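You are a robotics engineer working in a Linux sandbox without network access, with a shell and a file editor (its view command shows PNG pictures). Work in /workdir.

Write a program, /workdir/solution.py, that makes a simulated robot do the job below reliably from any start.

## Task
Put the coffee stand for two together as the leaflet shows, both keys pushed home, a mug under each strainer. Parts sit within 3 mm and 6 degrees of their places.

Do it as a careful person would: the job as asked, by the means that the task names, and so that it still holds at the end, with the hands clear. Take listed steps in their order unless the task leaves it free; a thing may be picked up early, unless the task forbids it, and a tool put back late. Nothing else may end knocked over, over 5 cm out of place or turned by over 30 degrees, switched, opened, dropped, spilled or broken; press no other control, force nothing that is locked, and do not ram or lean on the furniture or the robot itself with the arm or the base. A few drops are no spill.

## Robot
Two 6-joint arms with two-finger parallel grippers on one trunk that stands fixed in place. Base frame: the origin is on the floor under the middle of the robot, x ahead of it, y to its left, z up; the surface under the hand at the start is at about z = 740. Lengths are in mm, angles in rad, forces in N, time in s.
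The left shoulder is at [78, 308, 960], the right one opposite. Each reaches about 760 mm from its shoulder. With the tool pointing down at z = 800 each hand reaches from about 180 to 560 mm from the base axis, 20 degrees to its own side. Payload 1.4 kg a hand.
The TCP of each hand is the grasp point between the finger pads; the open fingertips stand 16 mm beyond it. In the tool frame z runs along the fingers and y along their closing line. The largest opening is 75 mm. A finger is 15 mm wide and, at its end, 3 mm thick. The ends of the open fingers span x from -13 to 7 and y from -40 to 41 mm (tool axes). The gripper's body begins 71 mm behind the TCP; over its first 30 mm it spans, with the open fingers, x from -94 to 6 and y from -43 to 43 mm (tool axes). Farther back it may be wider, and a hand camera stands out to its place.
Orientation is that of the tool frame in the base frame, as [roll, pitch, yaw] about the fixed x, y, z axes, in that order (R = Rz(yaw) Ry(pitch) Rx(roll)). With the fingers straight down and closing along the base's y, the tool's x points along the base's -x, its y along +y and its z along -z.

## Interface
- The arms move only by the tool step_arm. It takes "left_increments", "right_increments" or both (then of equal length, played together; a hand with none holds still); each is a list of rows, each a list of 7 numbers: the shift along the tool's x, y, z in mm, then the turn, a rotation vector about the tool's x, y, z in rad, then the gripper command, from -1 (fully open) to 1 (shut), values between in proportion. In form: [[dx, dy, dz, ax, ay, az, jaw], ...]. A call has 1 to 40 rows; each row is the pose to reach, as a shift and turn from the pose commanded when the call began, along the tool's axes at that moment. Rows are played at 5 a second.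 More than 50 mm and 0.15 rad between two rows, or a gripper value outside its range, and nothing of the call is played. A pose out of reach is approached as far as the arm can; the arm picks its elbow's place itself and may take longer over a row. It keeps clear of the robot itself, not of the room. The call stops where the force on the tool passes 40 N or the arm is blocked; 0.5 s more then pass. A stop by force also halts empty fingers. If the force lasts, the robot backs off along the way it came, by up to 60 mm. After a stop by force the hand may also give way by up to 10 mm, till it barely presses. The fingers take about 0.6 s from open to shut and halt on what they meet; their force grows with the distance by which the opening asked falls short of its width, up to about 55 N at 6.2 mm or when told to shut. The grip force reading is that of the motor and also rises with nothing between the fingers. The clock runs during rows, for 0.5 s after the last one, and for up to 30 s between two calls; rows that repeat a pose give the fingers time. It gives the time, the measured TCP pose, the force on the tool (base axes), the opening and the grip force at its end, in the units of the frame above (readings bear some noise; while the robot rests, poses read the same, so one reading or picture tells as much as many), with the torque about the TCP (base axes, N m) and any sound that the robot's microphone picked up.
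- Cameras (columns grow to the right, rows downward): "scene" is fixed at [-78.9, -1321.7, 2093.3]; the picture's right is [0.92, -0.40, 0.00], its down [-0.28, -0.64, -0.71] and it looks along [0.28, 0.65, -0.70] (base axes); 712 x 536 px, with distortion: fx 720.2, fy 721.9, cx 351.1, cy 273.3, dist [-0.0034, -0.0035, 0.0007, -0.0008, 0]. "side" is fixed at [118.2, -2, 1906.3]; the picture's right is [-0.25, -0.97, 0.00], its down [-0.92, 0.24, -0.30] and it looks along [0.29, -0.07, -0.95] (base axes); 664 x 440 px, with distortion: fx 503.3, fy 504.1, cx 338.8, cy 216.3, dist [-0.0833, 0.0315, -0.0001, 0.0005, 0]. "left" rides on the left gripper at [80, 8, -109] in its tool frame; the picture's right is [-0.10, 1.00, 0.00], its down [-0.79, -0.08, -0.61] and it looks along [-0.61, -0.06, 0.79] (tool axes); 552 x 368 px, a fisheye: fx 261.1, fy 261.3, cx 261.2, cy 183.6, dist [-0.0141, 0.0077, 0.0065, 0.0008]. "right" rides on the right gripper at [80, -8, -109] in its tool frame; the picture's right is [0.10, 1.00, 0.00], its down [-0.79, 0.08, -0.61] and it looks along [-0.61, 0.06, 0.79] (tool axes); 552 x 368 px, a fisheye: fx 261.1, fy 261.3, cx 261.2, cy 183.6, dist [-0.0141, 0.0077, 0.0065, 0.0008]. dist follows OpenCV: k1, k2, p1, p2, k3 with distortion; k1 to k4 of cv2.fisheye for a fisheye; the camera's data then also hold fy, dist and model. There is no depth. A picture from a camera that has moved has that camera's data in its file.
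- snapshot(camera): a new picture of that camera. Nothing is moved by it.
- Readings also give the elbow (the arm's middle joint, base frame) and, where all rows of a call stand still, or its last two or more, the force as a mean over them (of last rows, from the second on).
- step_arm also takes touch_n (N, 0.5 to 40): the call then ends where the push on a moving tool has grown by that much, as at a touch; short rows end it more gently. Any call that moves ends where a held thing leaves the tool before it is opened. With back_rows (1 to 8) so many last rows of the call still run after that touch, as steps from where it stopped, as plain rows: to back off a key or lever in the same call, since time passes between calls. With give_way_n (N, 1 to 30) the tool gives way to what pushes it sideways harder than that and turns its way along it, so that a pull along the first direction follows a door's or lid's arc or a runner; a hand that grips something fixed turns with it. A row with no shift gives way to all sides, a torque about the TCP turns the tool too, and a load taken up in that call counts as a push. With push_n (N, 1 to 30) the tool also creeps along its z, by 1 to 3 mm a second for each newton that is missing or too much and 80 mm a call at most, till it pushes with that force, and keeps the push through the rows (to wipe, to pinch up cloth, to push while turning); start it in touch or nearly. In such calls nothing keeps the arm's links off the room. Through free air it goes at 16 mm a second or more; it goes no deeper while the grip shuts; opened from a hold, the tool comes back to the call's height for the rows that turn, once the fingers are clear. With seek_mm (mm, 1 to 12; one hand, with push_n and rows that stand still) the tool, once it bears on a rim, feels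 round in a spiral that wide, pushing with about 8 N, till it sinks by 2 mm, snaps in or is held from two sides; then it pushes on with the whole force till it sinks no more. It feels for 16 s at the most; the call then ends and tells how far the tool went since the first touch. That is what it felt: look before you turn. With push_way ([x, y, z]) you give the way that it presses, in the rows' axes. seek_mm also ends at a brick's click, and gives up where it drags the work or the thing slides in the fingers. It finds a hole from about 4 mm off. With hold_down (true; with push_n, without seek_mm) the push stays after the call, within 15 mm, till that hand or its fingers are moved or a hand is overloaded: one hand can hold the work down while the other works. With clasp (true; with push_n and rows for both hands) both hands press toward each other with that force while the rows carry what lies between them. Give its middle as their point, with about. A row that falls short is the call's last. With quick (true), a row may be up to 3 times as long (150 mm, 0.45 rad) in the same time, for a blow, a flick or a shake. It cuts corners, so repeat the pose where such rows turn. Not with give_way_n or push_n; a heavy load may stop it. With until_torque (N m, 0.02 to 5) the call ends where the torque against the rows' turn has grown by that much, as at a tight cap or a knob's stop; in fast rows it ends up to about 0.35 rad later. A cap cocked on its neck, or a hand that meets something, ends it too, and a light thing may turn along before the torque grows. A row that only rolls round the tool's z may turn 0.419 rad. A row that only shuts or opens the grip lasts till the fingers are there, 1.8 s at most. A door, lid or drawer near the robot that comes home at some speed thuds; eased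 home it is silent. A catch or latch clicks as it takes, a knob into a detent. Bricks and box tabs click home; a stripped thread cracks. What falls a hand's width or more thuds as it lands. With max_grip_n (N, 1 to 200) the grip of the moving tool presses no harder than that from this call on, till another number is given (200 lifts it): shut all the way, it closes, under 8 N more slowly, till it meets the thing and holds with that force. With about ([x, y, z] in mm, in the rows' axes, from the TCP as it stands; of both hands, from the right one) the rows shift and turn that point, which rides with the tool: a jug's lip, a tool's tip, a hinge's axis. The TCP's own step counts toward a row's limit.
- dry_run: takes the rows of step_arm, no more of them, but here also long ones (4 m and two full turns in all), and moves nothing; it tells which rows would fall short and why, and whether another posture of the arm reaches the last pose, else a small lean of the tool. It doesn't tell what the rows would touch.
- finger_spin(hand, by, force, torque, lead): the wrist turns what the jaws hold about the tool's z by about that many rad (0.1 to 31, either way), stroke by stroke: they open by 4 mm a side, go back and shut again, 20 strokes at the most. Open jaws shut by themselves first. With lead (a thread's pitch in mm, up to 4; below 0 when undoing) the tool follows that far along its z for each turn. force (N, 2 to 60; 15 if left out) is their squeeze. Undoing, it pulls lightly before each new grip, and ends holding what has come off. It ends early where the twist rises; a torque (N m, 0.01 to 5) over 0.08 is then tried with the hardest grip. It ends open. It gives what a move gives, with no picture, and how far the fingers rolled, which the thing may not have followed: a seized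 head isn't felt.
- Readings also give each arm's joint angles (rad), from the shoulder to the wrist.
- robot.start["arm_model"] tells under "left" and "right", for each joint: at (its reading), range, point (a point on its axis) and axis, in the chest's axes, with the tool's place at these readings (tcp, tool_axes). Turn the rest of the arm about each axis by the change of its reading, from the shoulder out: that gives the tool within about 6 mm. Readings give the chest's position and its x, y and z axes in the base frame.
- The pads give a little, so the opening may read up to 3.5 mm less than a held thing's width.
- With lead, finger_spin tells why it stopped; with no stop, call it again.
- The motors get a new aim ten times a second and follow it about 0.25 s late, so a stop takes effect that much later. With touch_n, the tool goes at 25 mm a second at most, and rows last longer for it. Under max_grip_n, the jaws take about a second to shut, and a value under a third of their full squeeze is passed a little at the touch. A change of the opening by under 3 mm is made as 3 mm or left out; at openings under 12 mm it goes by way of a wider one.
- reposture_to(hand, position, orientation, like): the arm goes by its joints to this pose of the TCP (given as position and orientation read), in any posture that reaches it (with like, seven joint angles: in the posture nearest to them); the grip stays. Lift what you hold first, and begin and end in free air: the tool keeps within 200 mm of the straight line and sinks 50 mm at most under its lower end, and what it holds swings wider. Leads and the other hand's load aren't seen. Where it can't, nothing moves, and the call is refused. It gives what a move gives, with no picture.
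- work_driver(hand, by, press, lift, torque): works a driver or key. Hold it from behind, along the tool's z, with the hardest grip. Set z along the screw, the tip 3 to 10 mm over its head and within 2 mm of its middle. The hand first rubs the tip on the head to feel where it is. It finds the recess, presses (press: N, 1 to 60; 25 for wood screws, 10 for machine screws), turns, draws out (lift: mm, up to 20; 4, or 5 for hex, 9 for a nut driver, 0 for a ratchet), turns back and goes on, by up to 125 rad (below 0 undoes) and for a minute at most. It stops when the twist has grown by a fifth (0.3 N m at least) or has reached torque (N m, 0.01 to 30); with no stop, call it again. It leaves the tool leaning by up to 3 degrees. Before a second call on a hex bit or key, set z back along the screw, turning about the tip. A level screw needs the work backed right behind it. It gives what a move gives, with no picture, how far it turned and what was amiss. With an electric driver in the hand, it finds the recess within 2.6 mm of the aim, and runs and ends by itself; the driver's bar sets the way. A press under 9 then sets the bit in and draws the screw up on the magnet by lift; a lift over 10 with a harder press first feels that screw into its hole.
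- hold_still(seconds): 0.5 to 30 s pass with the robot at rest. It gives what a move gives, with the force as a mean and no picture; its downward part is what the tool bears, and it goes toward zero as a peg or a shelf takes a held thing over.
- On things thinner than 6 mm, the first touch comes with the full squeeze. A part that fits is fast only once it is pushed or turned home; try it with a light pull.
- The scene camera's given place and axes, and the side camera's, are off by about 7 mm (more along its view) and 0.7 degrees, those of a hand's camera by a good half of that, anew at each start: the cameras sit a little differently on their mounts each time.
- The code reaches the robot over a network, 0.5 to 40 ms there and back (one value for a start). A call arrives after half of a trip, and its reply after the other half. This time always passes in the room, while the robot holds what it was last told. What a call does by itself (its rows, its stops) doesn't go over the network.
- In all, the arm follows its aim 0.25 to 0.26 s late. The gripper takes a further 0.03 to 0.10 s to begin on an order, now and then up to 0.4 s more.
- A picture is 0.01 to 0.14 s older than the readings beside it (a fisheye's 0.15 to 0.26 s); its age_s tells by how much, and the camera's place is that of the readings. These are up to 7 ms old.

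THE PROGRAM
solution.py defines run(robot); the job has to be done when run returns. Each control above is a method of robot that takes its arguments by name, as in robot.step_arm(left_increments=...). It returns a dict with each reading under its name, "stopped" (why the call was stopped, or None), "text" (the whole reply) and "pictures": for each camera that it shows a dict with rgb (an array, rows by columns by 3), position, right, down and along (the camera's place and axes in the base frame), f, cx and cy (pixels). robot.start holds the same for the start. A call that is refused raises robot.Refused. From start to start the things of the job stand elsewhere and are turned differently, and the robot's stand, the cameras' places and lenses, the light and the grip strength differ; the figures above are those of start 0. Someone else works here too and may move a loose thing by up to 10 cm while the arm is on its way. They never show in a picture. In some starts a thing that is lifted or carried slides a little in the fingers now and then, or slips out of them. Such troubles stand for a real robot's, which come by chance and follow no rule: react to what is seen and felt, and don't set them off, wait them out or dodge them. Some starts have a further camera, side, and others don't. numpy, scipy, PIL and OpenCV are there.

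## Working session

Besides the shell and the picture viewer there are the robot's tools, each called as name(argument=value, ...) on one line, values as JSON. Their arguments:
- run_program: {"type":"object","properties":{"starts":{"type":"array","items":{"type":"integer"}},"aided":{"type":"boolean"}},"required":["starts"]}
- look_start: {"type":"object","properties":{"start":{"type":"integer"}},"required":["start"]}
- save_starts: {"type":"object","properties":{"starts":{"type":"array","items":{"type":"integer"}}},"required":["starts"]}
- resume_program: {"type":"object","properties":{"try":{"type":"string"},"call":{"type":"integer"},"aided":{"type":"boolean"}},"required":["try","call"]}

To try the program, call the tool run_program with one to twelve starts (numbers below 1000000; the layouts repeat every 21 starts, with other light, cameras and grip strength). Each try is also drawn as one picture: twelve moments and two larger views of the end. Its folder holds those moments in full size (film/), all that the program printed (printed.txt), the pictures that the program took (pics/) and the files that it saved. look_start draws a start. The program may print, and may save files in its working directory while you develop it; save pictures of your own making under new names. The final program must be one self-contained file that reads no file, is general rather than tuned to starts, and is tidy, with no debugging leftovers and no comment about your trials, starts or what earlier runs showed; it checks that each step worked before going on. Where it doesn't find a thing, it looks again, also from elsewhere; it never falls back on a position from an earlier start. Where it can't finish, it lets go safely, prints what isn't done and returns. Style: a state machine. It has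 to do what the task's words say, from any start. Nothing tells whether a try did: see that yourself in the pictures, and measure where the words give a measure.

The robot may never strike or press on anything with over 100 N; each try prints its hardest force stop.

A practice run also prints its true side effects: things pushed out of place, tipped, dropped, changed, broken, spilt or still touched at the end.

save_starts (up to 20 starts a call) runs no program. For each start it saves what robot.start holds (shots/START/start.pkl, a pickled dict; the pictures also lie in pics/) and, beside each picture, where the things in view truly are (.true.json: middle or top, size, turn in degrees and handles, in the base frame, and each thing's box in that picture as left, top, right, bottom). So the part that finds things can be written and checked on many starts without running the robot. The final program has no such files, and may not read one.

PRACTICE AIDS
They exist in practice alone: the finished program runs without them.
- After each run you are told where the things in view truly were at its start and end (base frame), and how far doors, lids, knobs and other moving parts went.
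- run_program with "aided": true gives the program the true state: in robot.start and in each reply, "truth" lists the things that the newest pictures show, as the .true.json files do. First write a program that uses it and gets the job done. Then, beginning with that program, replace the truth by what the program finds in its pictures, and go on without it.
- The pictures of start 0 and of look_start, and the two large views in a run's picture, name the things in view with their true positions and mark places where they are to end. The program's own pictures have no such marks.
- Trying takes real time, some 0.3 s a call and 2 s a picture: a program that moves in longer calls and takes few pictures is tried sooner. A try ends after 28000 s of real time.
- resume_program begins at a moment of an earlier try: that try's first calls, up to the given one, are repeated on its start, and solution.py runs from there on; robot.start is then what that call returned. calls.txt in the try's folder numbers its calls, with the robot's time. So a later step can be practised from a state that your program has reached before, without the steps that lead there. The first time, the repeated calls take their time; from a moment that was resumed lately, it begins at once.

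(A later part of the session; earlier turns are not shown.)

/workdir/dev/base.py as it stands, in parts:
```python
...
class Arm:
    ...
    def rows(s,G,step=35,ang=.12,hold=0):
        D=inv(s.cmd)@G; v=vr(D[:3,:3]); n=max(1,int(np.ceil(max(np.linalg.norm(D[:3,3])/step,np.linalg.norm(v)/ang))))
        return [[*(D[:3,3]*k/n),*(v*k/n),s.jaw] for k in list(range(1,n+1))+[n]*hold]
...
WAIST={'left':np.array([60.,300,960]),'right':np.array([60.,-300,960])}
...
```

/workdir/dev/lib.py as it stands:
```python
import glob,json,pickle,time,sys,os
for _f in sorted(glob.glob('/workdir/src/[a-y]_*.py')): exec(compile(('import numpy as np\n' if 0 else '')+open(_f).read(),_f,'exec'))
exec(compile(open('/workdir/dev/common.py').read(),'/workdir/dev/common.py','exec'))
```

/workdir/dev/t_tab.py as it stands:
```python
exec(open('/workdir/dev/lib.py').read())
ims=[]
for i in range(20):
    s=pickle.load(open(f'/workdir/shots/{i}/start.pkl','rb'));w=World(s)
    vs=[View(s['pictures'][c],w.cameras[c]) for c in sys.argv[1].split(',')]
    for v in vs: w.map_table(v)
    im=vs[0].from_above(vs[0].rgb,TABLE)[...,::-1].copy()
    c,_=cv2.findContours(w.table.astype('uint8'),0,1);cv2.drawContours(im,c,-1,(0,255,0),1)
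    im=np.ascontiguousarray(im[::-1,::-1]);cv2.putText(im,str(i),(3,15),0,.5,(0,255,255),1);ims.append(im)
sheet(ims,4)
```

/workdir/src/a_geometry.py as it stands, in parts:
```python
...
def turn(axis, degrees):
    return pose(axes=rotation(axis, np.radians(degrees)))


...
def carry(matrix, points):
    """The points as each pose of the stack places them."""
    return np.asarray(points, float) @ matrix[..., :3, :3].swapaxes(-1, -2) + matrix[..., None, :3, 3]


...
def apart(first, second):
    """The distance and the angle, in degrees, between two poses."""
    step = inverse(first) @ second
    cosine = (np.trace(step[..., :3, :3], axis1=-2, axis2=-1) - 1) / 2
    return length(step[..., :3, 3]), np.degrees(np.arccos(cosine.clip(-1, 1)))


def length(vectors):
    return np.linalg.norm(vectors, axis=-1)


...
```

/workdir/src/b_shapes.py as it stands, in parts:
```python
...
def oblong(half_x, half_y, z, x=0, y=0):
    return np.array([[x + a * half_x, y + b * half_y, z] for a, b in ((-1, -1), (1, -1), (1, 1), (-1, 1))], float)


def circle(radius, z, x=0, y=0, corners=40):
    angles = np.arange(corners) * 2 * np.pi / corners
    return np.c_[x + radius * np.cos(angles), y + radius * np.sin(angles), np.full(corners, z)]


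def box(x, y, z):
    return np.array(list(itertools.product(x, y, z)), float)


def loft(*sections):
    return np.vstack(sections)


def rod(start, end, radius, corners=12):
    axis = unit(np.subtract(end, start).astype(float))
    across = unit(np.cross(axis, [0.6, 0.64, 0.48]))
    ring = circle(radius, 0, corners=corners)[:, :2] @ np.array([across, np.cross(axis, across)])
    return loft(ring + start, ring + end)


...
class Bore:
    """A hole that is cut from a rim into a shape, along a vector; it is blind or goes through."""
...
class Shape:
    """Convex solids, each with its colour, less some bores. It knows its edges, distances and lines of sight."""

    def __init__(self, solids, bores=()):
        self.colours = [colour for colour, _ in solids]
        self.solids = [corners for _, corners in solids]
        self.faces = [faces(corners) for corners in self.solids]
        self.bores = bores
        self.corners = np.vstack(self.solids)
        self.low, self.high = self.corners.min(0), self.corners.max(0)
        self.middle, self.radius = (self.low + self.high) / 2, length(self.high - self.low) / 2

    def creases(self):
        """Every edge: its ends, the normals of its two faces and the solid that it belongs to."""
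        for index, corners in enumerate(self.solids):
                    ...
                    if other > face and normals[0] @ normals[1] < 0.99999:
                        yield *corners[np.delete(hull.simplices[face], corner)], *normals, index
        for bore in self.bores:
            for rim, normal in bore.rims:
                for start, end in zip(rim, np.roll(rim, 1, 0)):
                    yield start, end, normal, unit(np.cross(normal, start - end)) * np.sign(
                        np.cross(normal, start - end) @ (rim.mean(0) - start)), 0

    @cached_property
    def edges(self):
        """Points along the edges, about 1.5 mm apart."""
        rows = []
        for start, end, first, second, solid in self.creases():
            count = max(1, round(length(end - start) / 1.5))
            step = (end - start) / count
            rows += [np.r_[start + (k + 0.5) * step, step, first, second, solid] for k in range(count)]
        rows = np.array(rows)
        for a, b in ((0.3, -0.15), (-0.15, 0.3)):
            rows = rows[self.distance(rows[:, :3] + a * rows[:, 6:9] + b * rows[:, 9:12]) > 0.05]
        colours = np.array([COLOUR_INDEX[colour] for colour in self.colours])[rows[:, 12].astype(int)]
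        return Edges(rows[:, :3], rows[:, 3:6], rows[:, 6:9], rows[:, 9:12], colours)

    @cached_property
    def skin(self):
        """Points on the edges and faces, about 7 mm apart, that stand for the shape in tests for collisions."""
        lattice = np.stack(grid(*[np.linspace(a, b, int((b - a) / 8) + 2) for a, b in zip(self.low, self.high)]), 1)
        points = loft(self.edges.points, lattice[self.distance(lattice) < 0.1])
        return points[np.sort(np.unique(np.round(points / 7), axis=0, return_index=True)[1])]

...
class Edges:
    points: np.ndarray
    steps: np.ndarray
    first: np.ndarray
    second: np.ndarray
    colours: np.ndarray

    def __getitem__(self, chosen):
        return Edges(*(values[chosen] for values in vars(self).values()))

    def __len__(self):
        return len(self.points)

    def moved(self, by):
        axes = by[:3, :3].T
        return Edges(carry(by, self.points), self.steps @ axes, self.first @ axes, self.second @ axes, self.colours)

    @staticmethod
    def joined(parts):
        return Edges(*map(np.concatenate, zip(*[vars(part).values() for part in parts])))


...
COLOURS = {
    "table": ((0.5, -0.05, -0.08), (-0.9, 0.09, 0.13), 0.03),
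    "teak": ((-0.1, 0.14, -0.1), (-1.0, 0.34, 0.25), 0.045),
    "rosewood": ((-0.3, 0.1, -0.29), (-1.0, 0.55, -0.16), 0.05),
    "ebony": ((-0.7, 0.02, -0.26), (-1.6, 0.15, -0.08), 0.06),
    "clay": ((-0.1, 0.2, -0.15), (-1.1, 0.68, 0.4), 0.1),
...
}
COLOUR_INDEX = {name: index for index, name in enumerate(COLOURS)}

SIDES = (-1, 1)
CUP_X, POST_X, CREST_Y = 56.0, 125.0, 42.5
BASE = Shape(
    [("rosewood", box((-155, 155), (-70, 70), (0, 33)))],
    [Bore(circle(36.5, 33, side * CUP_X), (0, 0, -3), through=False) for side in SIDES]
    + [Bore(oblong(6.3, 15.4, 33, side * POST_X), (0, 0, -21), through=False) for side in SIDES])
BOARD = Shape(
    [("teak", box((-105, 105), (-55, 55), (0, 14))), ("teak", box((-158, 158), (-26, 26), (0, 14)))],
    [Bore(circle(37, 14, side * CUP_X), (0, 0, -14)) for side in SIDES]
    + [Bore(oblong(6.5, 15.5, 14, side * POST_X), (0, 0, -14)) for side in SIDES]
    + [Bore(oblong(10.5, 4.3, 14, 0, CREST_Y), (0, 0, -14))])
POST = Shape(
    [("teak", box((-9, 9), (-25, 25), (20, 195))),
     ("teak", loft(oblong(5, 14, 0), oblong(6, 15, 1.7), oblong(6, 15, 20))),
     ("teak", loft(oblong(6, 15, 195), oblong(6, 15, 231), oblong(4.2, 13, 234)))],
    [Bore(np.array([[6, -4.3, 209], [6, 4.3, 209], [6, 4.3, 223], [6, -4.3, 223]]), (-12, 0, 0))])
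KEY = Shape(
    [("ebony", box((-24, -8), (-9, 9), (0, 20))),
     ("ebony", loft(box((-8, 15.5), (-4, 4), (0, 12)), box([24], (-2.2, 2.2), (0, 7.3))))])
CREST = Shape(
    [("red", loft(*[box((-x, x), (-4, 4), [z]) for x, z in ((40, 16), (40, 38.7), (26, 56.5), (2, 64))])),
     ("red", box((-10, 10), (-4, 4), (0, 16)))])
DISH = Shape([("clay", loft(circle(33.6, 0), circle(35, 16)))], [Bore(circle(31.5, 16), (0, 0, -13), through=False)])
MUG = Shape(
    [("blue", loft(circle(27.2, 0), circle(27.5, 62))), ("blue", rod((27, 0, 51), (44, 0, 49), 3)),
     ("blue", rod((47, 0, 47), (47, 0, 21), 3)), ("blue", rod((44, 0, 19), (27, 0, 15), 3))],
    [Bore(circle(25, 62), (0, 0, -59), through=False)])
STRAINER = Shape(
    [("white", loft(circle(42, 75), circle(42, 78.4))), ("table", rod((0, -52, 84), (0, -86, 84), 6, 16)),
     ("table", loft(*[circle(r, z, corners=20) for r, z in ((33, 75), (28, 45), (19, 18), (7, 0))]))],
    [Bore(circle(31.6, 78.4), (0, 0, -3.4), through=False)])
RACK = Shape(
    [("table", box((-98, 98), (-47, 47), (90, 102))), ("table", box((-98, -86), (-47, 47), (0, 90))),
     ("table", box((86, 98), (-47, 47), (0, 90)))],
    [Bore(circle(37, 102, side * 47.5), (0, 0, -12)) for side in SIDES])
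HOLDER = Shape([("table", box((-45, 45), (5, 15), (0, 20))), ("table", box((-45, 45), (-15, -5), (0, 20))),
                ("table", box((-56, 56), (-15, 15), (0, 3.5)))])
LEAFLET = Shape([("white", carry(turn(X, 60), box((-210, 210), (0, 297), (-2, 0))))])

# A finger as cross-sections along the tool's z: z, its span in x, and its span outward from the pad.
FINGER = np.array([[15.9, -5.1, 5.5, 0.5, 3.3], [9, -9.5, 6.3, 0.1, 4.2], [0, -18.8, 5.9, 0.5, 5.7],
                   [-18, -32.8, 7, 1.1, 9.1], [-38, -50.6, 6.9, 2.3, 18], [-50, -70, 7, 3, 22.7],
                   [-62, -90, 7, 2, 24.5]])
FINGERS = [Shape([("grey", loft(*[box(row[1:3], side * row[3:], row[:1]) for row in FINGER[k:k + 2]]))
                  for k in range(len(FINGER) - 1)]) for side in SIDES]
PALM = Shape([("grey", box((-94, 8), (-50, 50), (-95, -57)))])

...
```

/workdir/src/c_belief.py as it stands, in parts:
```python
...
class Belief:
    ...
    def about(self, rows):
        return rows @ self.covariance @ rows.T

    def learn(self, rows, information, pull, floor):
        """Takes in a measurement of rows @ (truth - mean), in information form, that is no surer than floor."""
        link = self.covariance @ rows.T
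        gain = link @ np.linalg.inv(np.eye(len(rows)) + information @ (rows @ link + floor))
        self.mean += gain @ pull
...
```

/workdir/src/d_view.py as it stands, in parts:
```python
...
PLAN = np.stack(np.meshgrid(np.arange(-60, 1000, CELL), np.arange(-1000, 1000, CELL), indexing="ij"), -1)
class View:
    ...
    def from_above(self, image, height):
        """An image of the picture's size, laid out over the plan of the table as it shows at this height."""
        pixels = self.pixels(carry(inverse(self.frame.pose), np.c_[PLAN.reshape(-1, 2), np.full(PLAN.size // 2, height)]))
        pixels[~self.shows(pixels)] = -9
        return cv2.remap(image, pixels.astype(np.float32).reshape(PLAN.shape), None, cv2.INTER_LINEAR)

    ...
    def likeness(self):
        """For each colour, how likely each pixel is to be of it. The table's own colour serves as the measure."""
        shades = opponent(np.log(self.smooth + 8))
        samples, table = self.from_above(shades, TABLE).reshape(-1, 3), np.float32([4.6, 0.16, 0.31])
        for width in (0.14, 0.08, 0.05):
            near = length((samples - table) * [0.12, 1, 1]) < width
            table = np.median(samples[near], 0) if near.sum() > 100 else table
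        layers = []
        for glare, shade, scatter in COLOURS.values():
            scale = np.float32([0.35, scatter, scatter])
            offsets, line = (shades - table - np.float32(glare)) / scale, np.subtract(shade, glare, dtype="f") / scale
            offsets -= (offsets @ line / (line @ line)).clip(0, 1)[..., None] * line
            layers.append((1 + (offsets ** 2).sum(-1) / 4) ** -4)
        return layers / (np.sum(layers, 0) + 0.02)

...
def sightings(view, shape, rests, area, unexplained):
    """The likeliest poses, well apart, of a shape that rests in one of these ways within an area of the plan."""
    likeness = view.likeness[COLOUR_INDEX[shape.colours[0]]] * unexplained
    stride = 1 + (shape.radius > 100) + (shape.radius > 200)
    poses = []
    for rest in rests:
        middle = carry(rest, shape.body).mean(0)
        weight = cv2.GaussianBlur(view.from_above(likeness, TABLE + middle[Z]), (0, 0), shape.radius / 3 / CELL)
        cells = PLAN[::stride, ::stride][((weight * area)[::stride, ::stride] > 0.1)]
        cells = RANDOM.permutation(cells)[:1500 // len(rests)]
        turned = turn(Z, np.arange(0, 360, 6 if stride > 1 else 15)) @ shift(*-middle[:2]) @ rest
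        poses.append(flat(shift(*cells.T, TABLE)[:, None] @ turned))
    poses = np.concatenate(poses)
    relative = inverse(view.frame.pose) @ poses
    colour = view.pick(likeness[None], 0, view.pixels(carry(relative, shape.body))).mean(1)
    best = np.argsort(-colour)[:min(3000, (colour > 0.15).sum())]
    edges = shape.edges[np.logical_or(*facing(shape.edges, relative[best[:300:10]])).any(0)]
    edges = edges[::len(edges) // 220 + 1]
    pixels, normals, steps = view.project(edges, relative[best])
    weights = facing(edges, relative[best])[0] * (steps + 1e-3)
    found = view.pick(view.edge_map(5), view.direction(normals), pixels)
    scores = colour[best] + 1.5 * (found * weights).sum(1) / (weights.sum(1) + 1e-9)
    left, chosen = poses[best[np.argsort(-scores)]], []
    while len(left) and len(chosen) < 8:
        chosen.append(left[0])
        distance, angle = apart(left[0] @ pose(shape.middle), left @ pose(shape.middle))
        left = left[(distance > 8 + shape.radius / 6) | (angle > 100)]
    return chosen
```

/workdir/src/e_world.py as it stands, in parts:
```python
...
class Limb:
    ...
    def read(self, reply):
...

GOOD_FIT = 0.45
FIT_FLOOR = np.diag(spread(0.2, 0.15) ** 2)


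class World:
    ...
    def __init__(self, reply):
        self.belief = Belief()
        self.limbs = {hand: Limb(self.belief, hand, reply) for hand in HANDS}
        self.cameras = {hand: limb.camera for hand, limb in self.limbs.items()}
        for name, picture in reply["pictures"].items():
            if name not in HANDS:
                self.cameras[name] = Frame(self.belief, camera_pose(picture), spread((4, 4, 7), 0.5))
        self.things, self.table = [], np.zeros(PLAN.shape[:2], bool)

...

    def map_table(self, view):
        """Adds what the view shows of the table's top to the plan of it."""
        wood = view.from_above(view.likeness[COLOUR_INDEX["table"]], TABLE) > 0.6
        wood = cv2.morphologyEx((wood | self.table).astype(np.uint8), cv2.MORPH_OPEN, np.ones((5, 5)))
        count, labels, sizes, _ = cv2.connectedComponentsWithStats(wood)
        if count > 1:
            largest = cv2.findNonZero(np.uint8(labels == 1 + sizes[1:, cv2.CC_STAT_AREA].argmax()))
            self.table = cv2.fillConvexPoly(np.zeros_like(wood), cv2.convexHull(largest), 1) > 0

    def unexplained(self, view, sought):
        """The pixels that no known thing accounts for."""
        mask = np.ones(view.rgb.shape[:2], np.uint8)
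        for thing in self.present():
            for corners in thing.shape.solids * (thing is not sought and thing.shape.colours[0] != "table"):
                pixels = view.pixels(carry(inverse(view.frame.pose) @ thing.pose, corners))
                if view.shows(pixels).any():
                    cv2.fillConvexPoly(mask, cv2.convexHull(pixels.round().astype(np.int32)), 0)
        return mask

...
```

View /workdir/tmp/a.png

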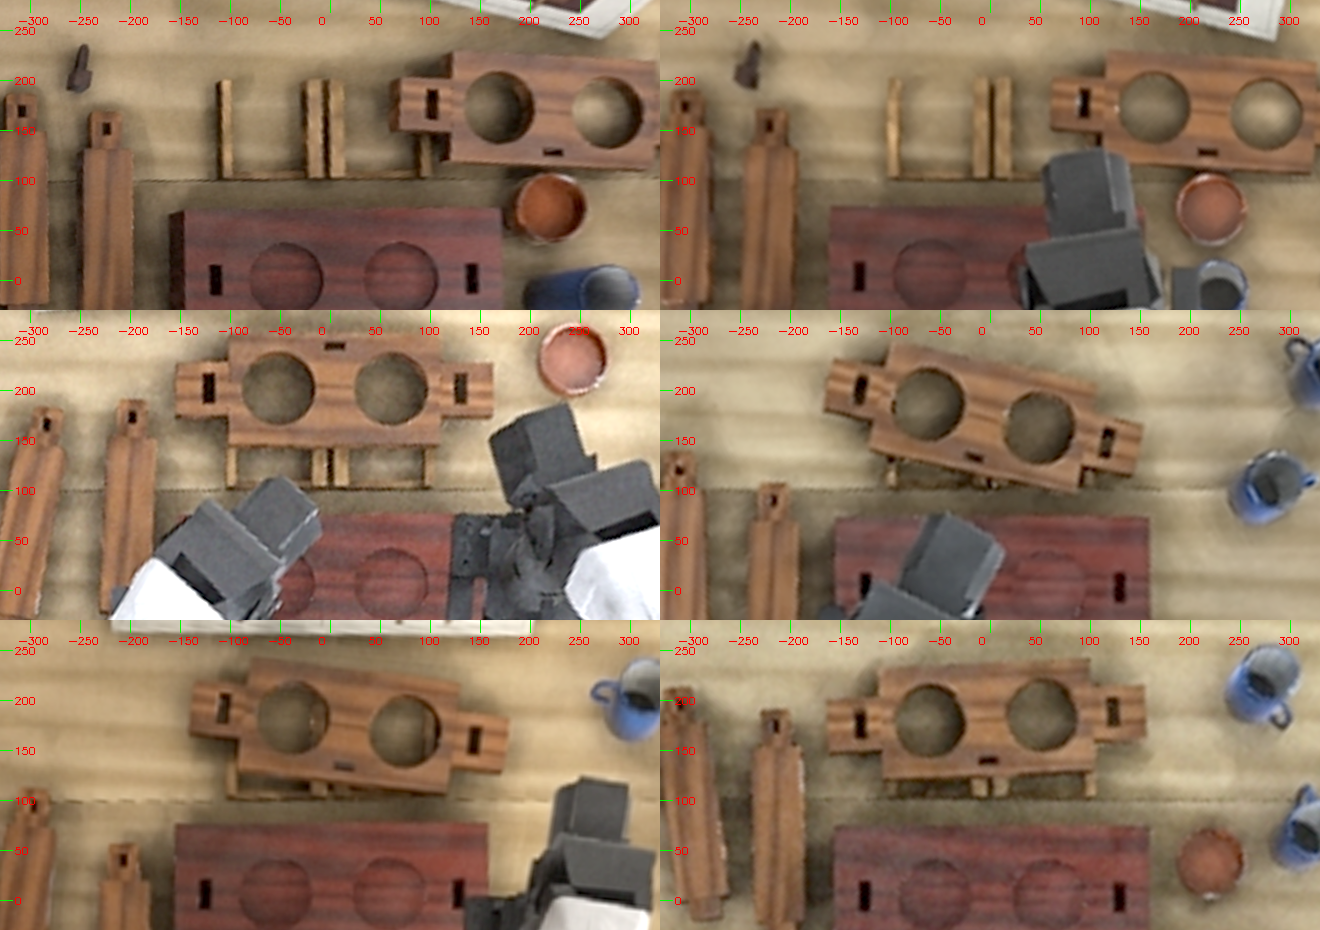

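```bash
cd /workdir
python3 - <<'EOF'
import re
p='/workdir/src/b_shapes.py';s=open(p).read()
s=s.replace('''    """Convex solids, each with its colour, less some bores. It knows its edges, distances and lines of sight."""

    def __init__(self, solids, bores=()):
        self.colours = [colour for colour, _ in solids]
        self.solids = [corners for _, corners in solids]
''','''    """Convex solids less some bores. Vague solids are in the way like the others, but show no clear edges."""

    def __init__(self, colour, solids, bores=(), vague=()):
        self.colour, self.solids, self.clear = colour, [*solids, *vague], len(solids)
''')
s=s.replace('''    @cached_property
    def edges(self):
        """Points along the edges, about 1.5 mm apart."""
''','''    @cached_property
    def frame_work(self):
        """Points about 1.5 mm apart along all edges, each with its step, its two normals and its solid."""
''')
s=s.replace('''        colours = np.array([COLOUR_INDEX[colour] for colour in self.colours])[rows[:, 12].astype(int)]
        return Edges(rows[:, :3], rows[:, 3:6], rows[:, 6:9], rows[:, 9:12], colours)
''','''        return rows

    @cached_property
    def edges(self):
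        return Edges(*np.hsplit(self.frame_work[self.frame_work[:, 12] < self.clear, :12], 4))
''')
s=s.replace("points = loft(self.edges.points, lattice","points = loft(self.frame_work[:, :3], lattice")
s=s.replace("    second: np.ndarray\n    colours: np.ndarray\n","    second: np.ndarray\n").replace("self.second @ axes, self.colours)","self.second @ axes)")
a=s.index('BASE = Shape(');b=s.index('# A finger as cross')
s=s[:a]+'''BASE = Shape(
    "rosewood", [box((-155, 155), (-70, 70), (0, 33))],
    [Bore(circle(36.5, 33, side * CUP_X), (0, 0, -3), through=False) for side in SIDES]
    + [Bore(oblong(6.3, 15.4, 33, side * POST_X), (0, 0, -21), through=False) for side in SIDES])
BOARD = Shape(
    "teak", [box((-105, 105), (-55, 55), (0, 14)), box((-158, 158), (-26, 26), (0, 14))],
    [Bore(circle(37, 14, side * CUP_X), (0, 0, -14)) for side in SIDES]
    + [Bore(oblong(6.5, 15.5, 14, side * POST_X), (0, 0, -14)) for side in SIDES]
    + [Bore(oblong(10.5, 4.3, 14, 0, CREST_Y), (0, 0, -14))])
POST = Shape(
    "teak", [box((-9, 9), (-25, 25), (20, 195)), loft(oblong(5, 14, 0), oblong(6, 15, 1.7), oblong(6, 15, 20)),
             loft(oblong(6, 15, 195), oblong(6, 15, 231), oblong(4.2, 13, 234))],
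    [Bore(np.array([[6, -4.3, 209], [6, 4.3, 209], [6, 4.3, 223], [6, -4.3, 223]]), (-12, 0, 0))])
KEY = Shape(
    "ebony", [box((-24, -8), (-9, 9), (0, 20)),
              loft(box((-8, 15.5), (-4, 4), (0, 12)), box([24], (-2.2, 2.2), (0, 7.3)))])
CREST = Shape(
    "red", [loft(*[box((-x, x), (-4, 4), [z]) for x, z in ((40, 16), (40, 38.7), (26, 56.5), (2, 64))]),
            box((-10, 10), (-4, 4), (0, 16))])
DISH = Shape("clay", [loft(circle(33.6, 0), circle(35, 16))], [Bore(circle(31.5, 16), (0, 0, -13), through=False)])
MUG = Shape(
    "blue", [loft(circle(27.2, 0), circle(27.5, 62)), rod((27, 0, 51), (44, 0, 49), 3),
             rod((47, 0, 47), (47, 0, 21), 3), rod((44, 0, 19), (27, 0, 15), 3)],
    [Bore(circle(25, 62), (0, 0, -59), through=False)])
STRAINER = Shape(
    "white", [loft(circle(42, 75), circle(42, 78.4)), rod((0, -52, 84), (0, -86, 84), 6, 16)],
    [Bore(circle(31.6, 78.4), (0, 0, -3.4), through=False)],
    [loft(*[circle(r, z, corners=20) for r, z in ((33, 75), (28, 45), (19, 18), (7, 0))])])
RACK = Shape(
    "table", [], [Bore(circle(37, 102, side * 47.5), (0, 0, -12)) for side in SIDES],
    [box((-98, 98), (-47, 47), (90, 102)), box((-98, -86), (-47, 47), (0, 90)), box((86, 98), (-47, 47), (0, 90))])
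HOLDER = Shape("table", [], [], [box((-45, 45), (5, 15), (0, 20)), box((-45, 45), (-15, -5), (0, 20)),
                                 box((-56, 56), (-15, 15), (0, 3.5))])
BATTENS = Shape("table", [], [], [box(x, (105, 205), (0, 11.5)) for x in ((-105, -95), (-18, 18), (95, 105))])
LEAFLET = Shape("white", [carry(turn(X, 60), box((-210, 210), (0, 297), (-2, 0)))])

'''+s[b:]
s=s.replace('''FINGERS = [Shape([("grey", loft(*[box(row[1:3], side * row[3:], row[:1]) for row in FINGER[k:k + 2]]))
                  for k in range(len(FINGER) - 1)]) for side in SIDES]
PALM = Shape([("grey", box((-94, 8), (-50, 50), (-95, -57)))])''','''FINGERS = [Shape("grey", [loft(*[box(row[1:3], side * row[3:], row[:1]) for row in FINGER[k:k + 2]])
                          for k in range(len(FINGER) - 1)]) for side in SIDES]
PALM = Shape("grey", [box((-94, 8), (-50, 50), (-95, -57))])''')
s=s.replace('COLOUR_INDEX = {name: index for index, name in enumerate(COLOURS)}\n','')
open(p,'w').write(s)
p='/workdir/src/d_view.py';s=open(p).read()
s=s.replace("return layers / (np.sum(layers, 0) + 0.02)","return dict(zip(COLOURS, layers / (np.sum(layers, 0) + 0.02)))")
s=s.replace("view.likeness[COLOUR_INDEX[shape.colours[0]]]","view.likeness[shape.colour]")
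open(p,'w').write(s)
p='/workdir/src/e_world.py';s=open(p).read()
s=s.replace("view.likeness[COLOUR_INDEX[shape.colours[0]]]","view.likeness[shape.colour]")
s=s.replace('''for corners in thing.shape.solids * (thing is not sought and thing.shape.colours[0] != "table"):''','''for corners in thing.shape.solids[:thing.shape.clear] * (thing is not sought):''')
a=s.index('    def map_table');b=s.index('    def unexplained')
s=s[:a]+'''    def map_table(self, view):
        """Adds what the view shows of the table's top, within the arms' reach, to the plan of it."""
        wood = (view.from_above(view.likeness["table"], TABLE) > 0.45) & WITHIN_REACH
        wood = cv2.morphologyEx(np.uint8(wood), cv2.MORPH_OPEN, np.ones((9, 9))) | self.table
        if wood.any():
            self.table = cv2.fillConvexPoly(wood, cv2.convexHull(cv2.findNonZero(wood)), 1)

'''+s[b:]
s=s.replace("np.zeros(PLAN.shape[:2], bool)","np.zeros(PLAN.shape[:2], np.uint8)")
s=s.replace("GOOD_FIT = 0.45\n","GOOD_FIT = 0.45\nWITHIN_REACH = np.any([length(PLAN - waist[:2]) < 840 for waist in WAIST.values()], 0)\n")
open(p,'w').write(s)
EOF
python3 dev/t_tab.py scene; (timeout 550 python3 dev/t_det.py scene > tmp/d1.txt 2>&1 &  timeout 550 python3 dev/t_det.py scene,side > tmp/d2.txt 2>&1; wait); cat tmp/d1.txt; echo; cat tmp/d2.txt
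```

```text
0 11s  bas:0.09 lea:0.59 boa:0.65[d33] pos:0.67[d37] pos:0.54[d35] str:-- str:-- dis:0.75 dis:0.68 mug:0.66[d36] mug:-- cre:0.51[d38] key:0.44[d391] key:0.54[d330]
1 11s  bas:-- lea:0.53 boa:0.54[d41] pos:0.27[d41] pos:-- str:-- str:0.22[d531] dis:0.71[d35] dis:0.56[d33] mug:0.68[d58] mug:0.60[d38] cre:0.52[d38] key:0.72[d39] key:0.69[d34]
2 14s  bas:0.74 lea:0.55 boa:0.54 pos:0.71 pos:0.60 str:0.71[d33] str:0.63 dis:0.72 dis:0.71 mug:0.70 mug:0.67 cre:0.53 key:0.80 key:0.49[d361]
3 13s  bas:0.37 lea:0.64 boa:0.63 pos:0.58 pos:0.57 str:0.78 str:0.77[d48] dis:0.70 dis:0.70 mug:0.73 mug:0.63 cre:0.58 key:0.83 key:0.80
4 13s  bas:0.61 lea:0.51 boa:0.62 pos:0.38 pos:0.16[a18] str:0.04[d854] str:-- dis:0.69 dis:0.69 mug:0.74 mug:0.63[a111] cre:0.61 key:0.77 key:0.54[d462]
5 12s  bas:-- lea:0.44 boa:0.38[a179] pos:0.68 pos:0.07[d33] str:0.76 str:0.74 dis:0.79 dis:0.74 mug:0.65 mug:0.40[a30] cre:0.53 key:0.78 key:0.74
6 13s  bas:0.73 lea:0.48 boa:0.66 pos:0.64 pos:0.59 str:0.74 str:0.77 dis:0.74 dis:0.69 mug:0.69[a24] mug:0.67[a110] cre:0.52 key:0.20[d34] key:0.03[d327]
7 13s  bas:0.78 lea:0.60 boa:0.62[a180] pos:0.68 pos:0.63 str:0.70[d45] str:0.69 dis:0.78 dis:0.11[d549] mug:0.72 mug:0.66[a122] cre:0.31 key:0.50[d327] key:0.53[d347]
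8 14s  bas:0.68 lea:0.57 boa:0.45 pos:0.45 pos:0.43 str:0.81 str:0.81 dis:0.57 dis:0.48 mug:0.54 mug:0.52 cre:0.60 key:0.77 key:0.75
9 12s  bas:0.32 lea:0.46 boa:0.50[d35] pos:0.67[d34] pos:0.65[d36] str:0.68[d68] str:-- dis:0.42[d37] dis:0.10[d38] mug:0.58[d41] mug:0.01[d58] cre:0.58[d36] key:0.78[d34] key:0.73[d35]
10 13s  bas:0.77 lea:0.56 boa:0.55 pos:0.63 pos:0.49 str:0.80[d35] str:0.81[d34] dis:0.76 dis:0.76[d34] mug:0.48 mug:0.42[d38] cre:0.72 key:0.83 key:0.73
11 13s  bas:0.66 lea:0.59 boa:0.54 pos:0.64 pos:0.59 str:-- str:-- dis:0.74 dis:0.47 mug:0.78[a144] mug:0.47[a66] cre:0.46 key:0.85 key:0.83
12 14s  bas:0.71 lea:0.45 boa:0.56 pos:0.60 pos:0.58 str:0.69[d33] str:-- dis:0.73 dis:0.71 mug:0.61[a140] mug:0.57 cre:0.50 key:0.54[d414] key:0.54[d466]
13 14s  bas:0.72 lea:0.52 boa:0.46 pos:0.55 pos:0.48 str:0.83 str:0.78[a46] dis:0.75 dis:0.35 mug:0.64 mug:0.52[a37] cre:0.47 key:0.81 key:0.79
14 15s  bas:0.56 lea:0.32 boa:0.41 pos:0.52 pos:0.42 str:0.78[d33] str:0.77[d33] dis:0.68 dis:0.67 mug:0.69[a169] mug:0.67 cre:0.50 key:0.78 key:0.67
15 14s  bas:0.72 lea:0.55 boa:0.59 pos:0.75 pos:0.65 str:0.73 str:0.73 dis:0.75 dis:0.68 mug:0.72 mug:0.64[a83] cre:0.53 key:0.74[a87] key:0.53[d361]
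16 13s  bas:0.75 lea:0.51 boa:0.45 pos:0.60 pos:0.52 str:0.80 str:-- dis:0.70 dis:0.55 mug:0.50 mug:0.28 cre:0.53 key:0.76 key:0.70
17 13s  bas:0.35 lea:0.60 boa:0.47 pos:0.58 pos:0.55 str:0.74[d51] str:0.74 dis:0.46 dis:-- mug:0.62 mug:-- cre:0.44 key:0.82 key:0.74
18 12s  bas:0.69 lea:0.58 boa:0.62 pos:0.71 pos:0.55 str:-- str:-- dis:0.38 dis:0.36 mug:0.59[a40] mug:0.42[a72] cre:0.40 key:0.79 key:0.78
19 12s  bas:0.39 lea:0.54 boa:0.28[a180] pos:0.73 pos:0.56 str:-- str:-- dis:0.79 dis:-- mug:0.79 mug:0.59 cre:0.58[d32] key:0.78 key:0.73

0 27s  bas:0.87 lea:0.78 boa:1.22 pos:0.94 pos:0.97 str:-- str:-- dis:1.27 dis:1.17 mug:1.13 mug:0.61[a123] cre:0.51 key:0.74 key:0.54[d402]
1 26s  bas:0.62 lea:0.89 boa:1.27 pos:0.78 pos:0.71 str:-- str:-- dis:1.31 dis:1.28 mug:1.31 mug:1.06[a76] cre:1.08 key:1.55 key:1.42
2 28s  bas:1.09 lea:1.10 boa:1.23 pos:1.27 pos:0.68 str:1.41[a59] str:1.44 dis:1.36 dis:1.37 mug:0.74 mug:0.74 cre:1.09 key:1.46 key:0.94
3 29s  bas:1.13 lea:0.96 boa:1.33 pos:1.24 pos:1.21 str:0.80[d708] str:1.40[d34] dis:1.42 dis:1.41 mug:1.35 mug:1.07 cre:0.98 key:1.57 key:1.47
4 29s  bas:1.23 lea:0.73 boa:1.31 pos:0.93 pos:0.79 str:0.69[d490] str:0.62[d612] dis:1.48 dis:1.25 mug:1.30 mug:0.70 cre:0.87 key:1.59 key:0.99
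5 27s  bas:0.80 lea:0.97 boa:1.00 pos:1.29 pos:0.63 str:1.48[d39] str:1.26[d41] dis:1.49 dis:1.00 mug:1.17 mug:0.68 cre:1.11 key:1.59 key:1.47
6 28s  bas:1.39 lea:-- boa:1.23 pos:1.17 pos:1.10 str:1.38[d37] str:-- dis:1.47 dis:1.44 mug:1.19 mug:0.94 cre:0.47 key:1.12[d452] key:0.86[d461]
7 29s  bas:1.56 lea:1.07 boa:1.18 pos:1.24 pos:1.14 str:1.47 str:1.29[d45] dis:1.64 dis:0.77 mug:1.18 mug:1.12 cre:0.95 key:1.61 key:1.54
8 27s  bas:1.21 lea:1.06 boa:1.03 pos:0.58 pos:0.57 str:1.47[d35] str:1.48 dis:1.32 dis:0.48 mug:0.80 mug:0.75[a128] cre:1.07 key:0.77 key:0.75
9 24s  bas:0.77 lea:1.12 boa:1.29[a179] pos:1.33 pos:1.28 str:1.30 str:1.06[a66] dis:0.99 dis:0.86 mug:1.03[a71] mug:0.67[a49] cre:1.11 key:1.60 key:1.40
10 24s  bas:1.05 lea:1.02 boa:1.18 pos:1.29 pos:1.19 str:1.57 str:1.36 dis:1.48 dis:1.47 mug:0.95 mug:0.75 cre:1.15 key:1.66 key:1.58
11 24s  bas:1.28 lea:0.80 boa:1.19 pos:1.29 pos:1.10 str:1.24 str:0.72[d637] dis:0.99 dis:1.01 mug:1.17[a136] mug:0.84 cre:0.97 key:1.54 key:1.35
12 28s  bas:1.19 lea:1.03 boa:1.14 pos:1.12 pos:1.07 str:0.94[d56] str:0.75 dis:1.26 dis:0.69 mug:1.00 mug:0.96 cre:1.05 key:1.61 key:1.55
13 24s  bas:0.92 lea:1.14 boa:0.97 pos:1.22 pos:1.10 str:1.52 str:1.58 dis:1.38 dis:0.93 mug:0.85[a15] mug:0.61[a81] cre:1.22 key:1.65 key:1.63
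14 24s  bas:1.10 lea:1.27 boa:0.92 pos:1.00 pos:0.95 str:1.51 str:1.35[d53] dis:1.38 dis:1.23 mug:1.15 mug:0.89 cre:0.87 key:1.60 key:1.45
15 25s  bas:1.24 lea:1.20 boa:1.27 pos:1.31 pos:1.28 str:1.52 str:1.24 dis:1.00 dis:1.03 mug:0.88 mug:0.61 cre:1.05 key:0.22[d576] key:0.33[d255]
16 22s  bas:1.17 lea:0.83 boa:1.03 pos:1.16 pos:1.13 str:1.53 str:-- dis:1.45 dis:1.23 mug:0.88 mug:0.32 cre:0.87 key:1.49 key:1.48
17 20s  bas:1.11 lea:1.10 boa:1.08 pos:0.93 pos:0.91 str:1.43 str:1.50 dis:0.99 dis:0.67 mug:0.98[a136] mug:0.24[a27] cre:0.89 key:1.52 key:1.45
18 23s  bas:1.07 lea:1.01 boa:1.18 pos:1.27 pos:1.10 str:-- str:0.81[d34] dis:1.12 dis:1.07 mug:1.11[a23] mug:0.80[a52] cre:0.88 key:1.56 key:0.78
19 23s  bas:0.79 lea:0.78 boa:0.97 pos:1.33 pos:1.17 str:-- str:-- dis:1.58 dis:0.77 mug:1.14 mug:0.89 cre:0.95 key:1.58 key:1.44
```

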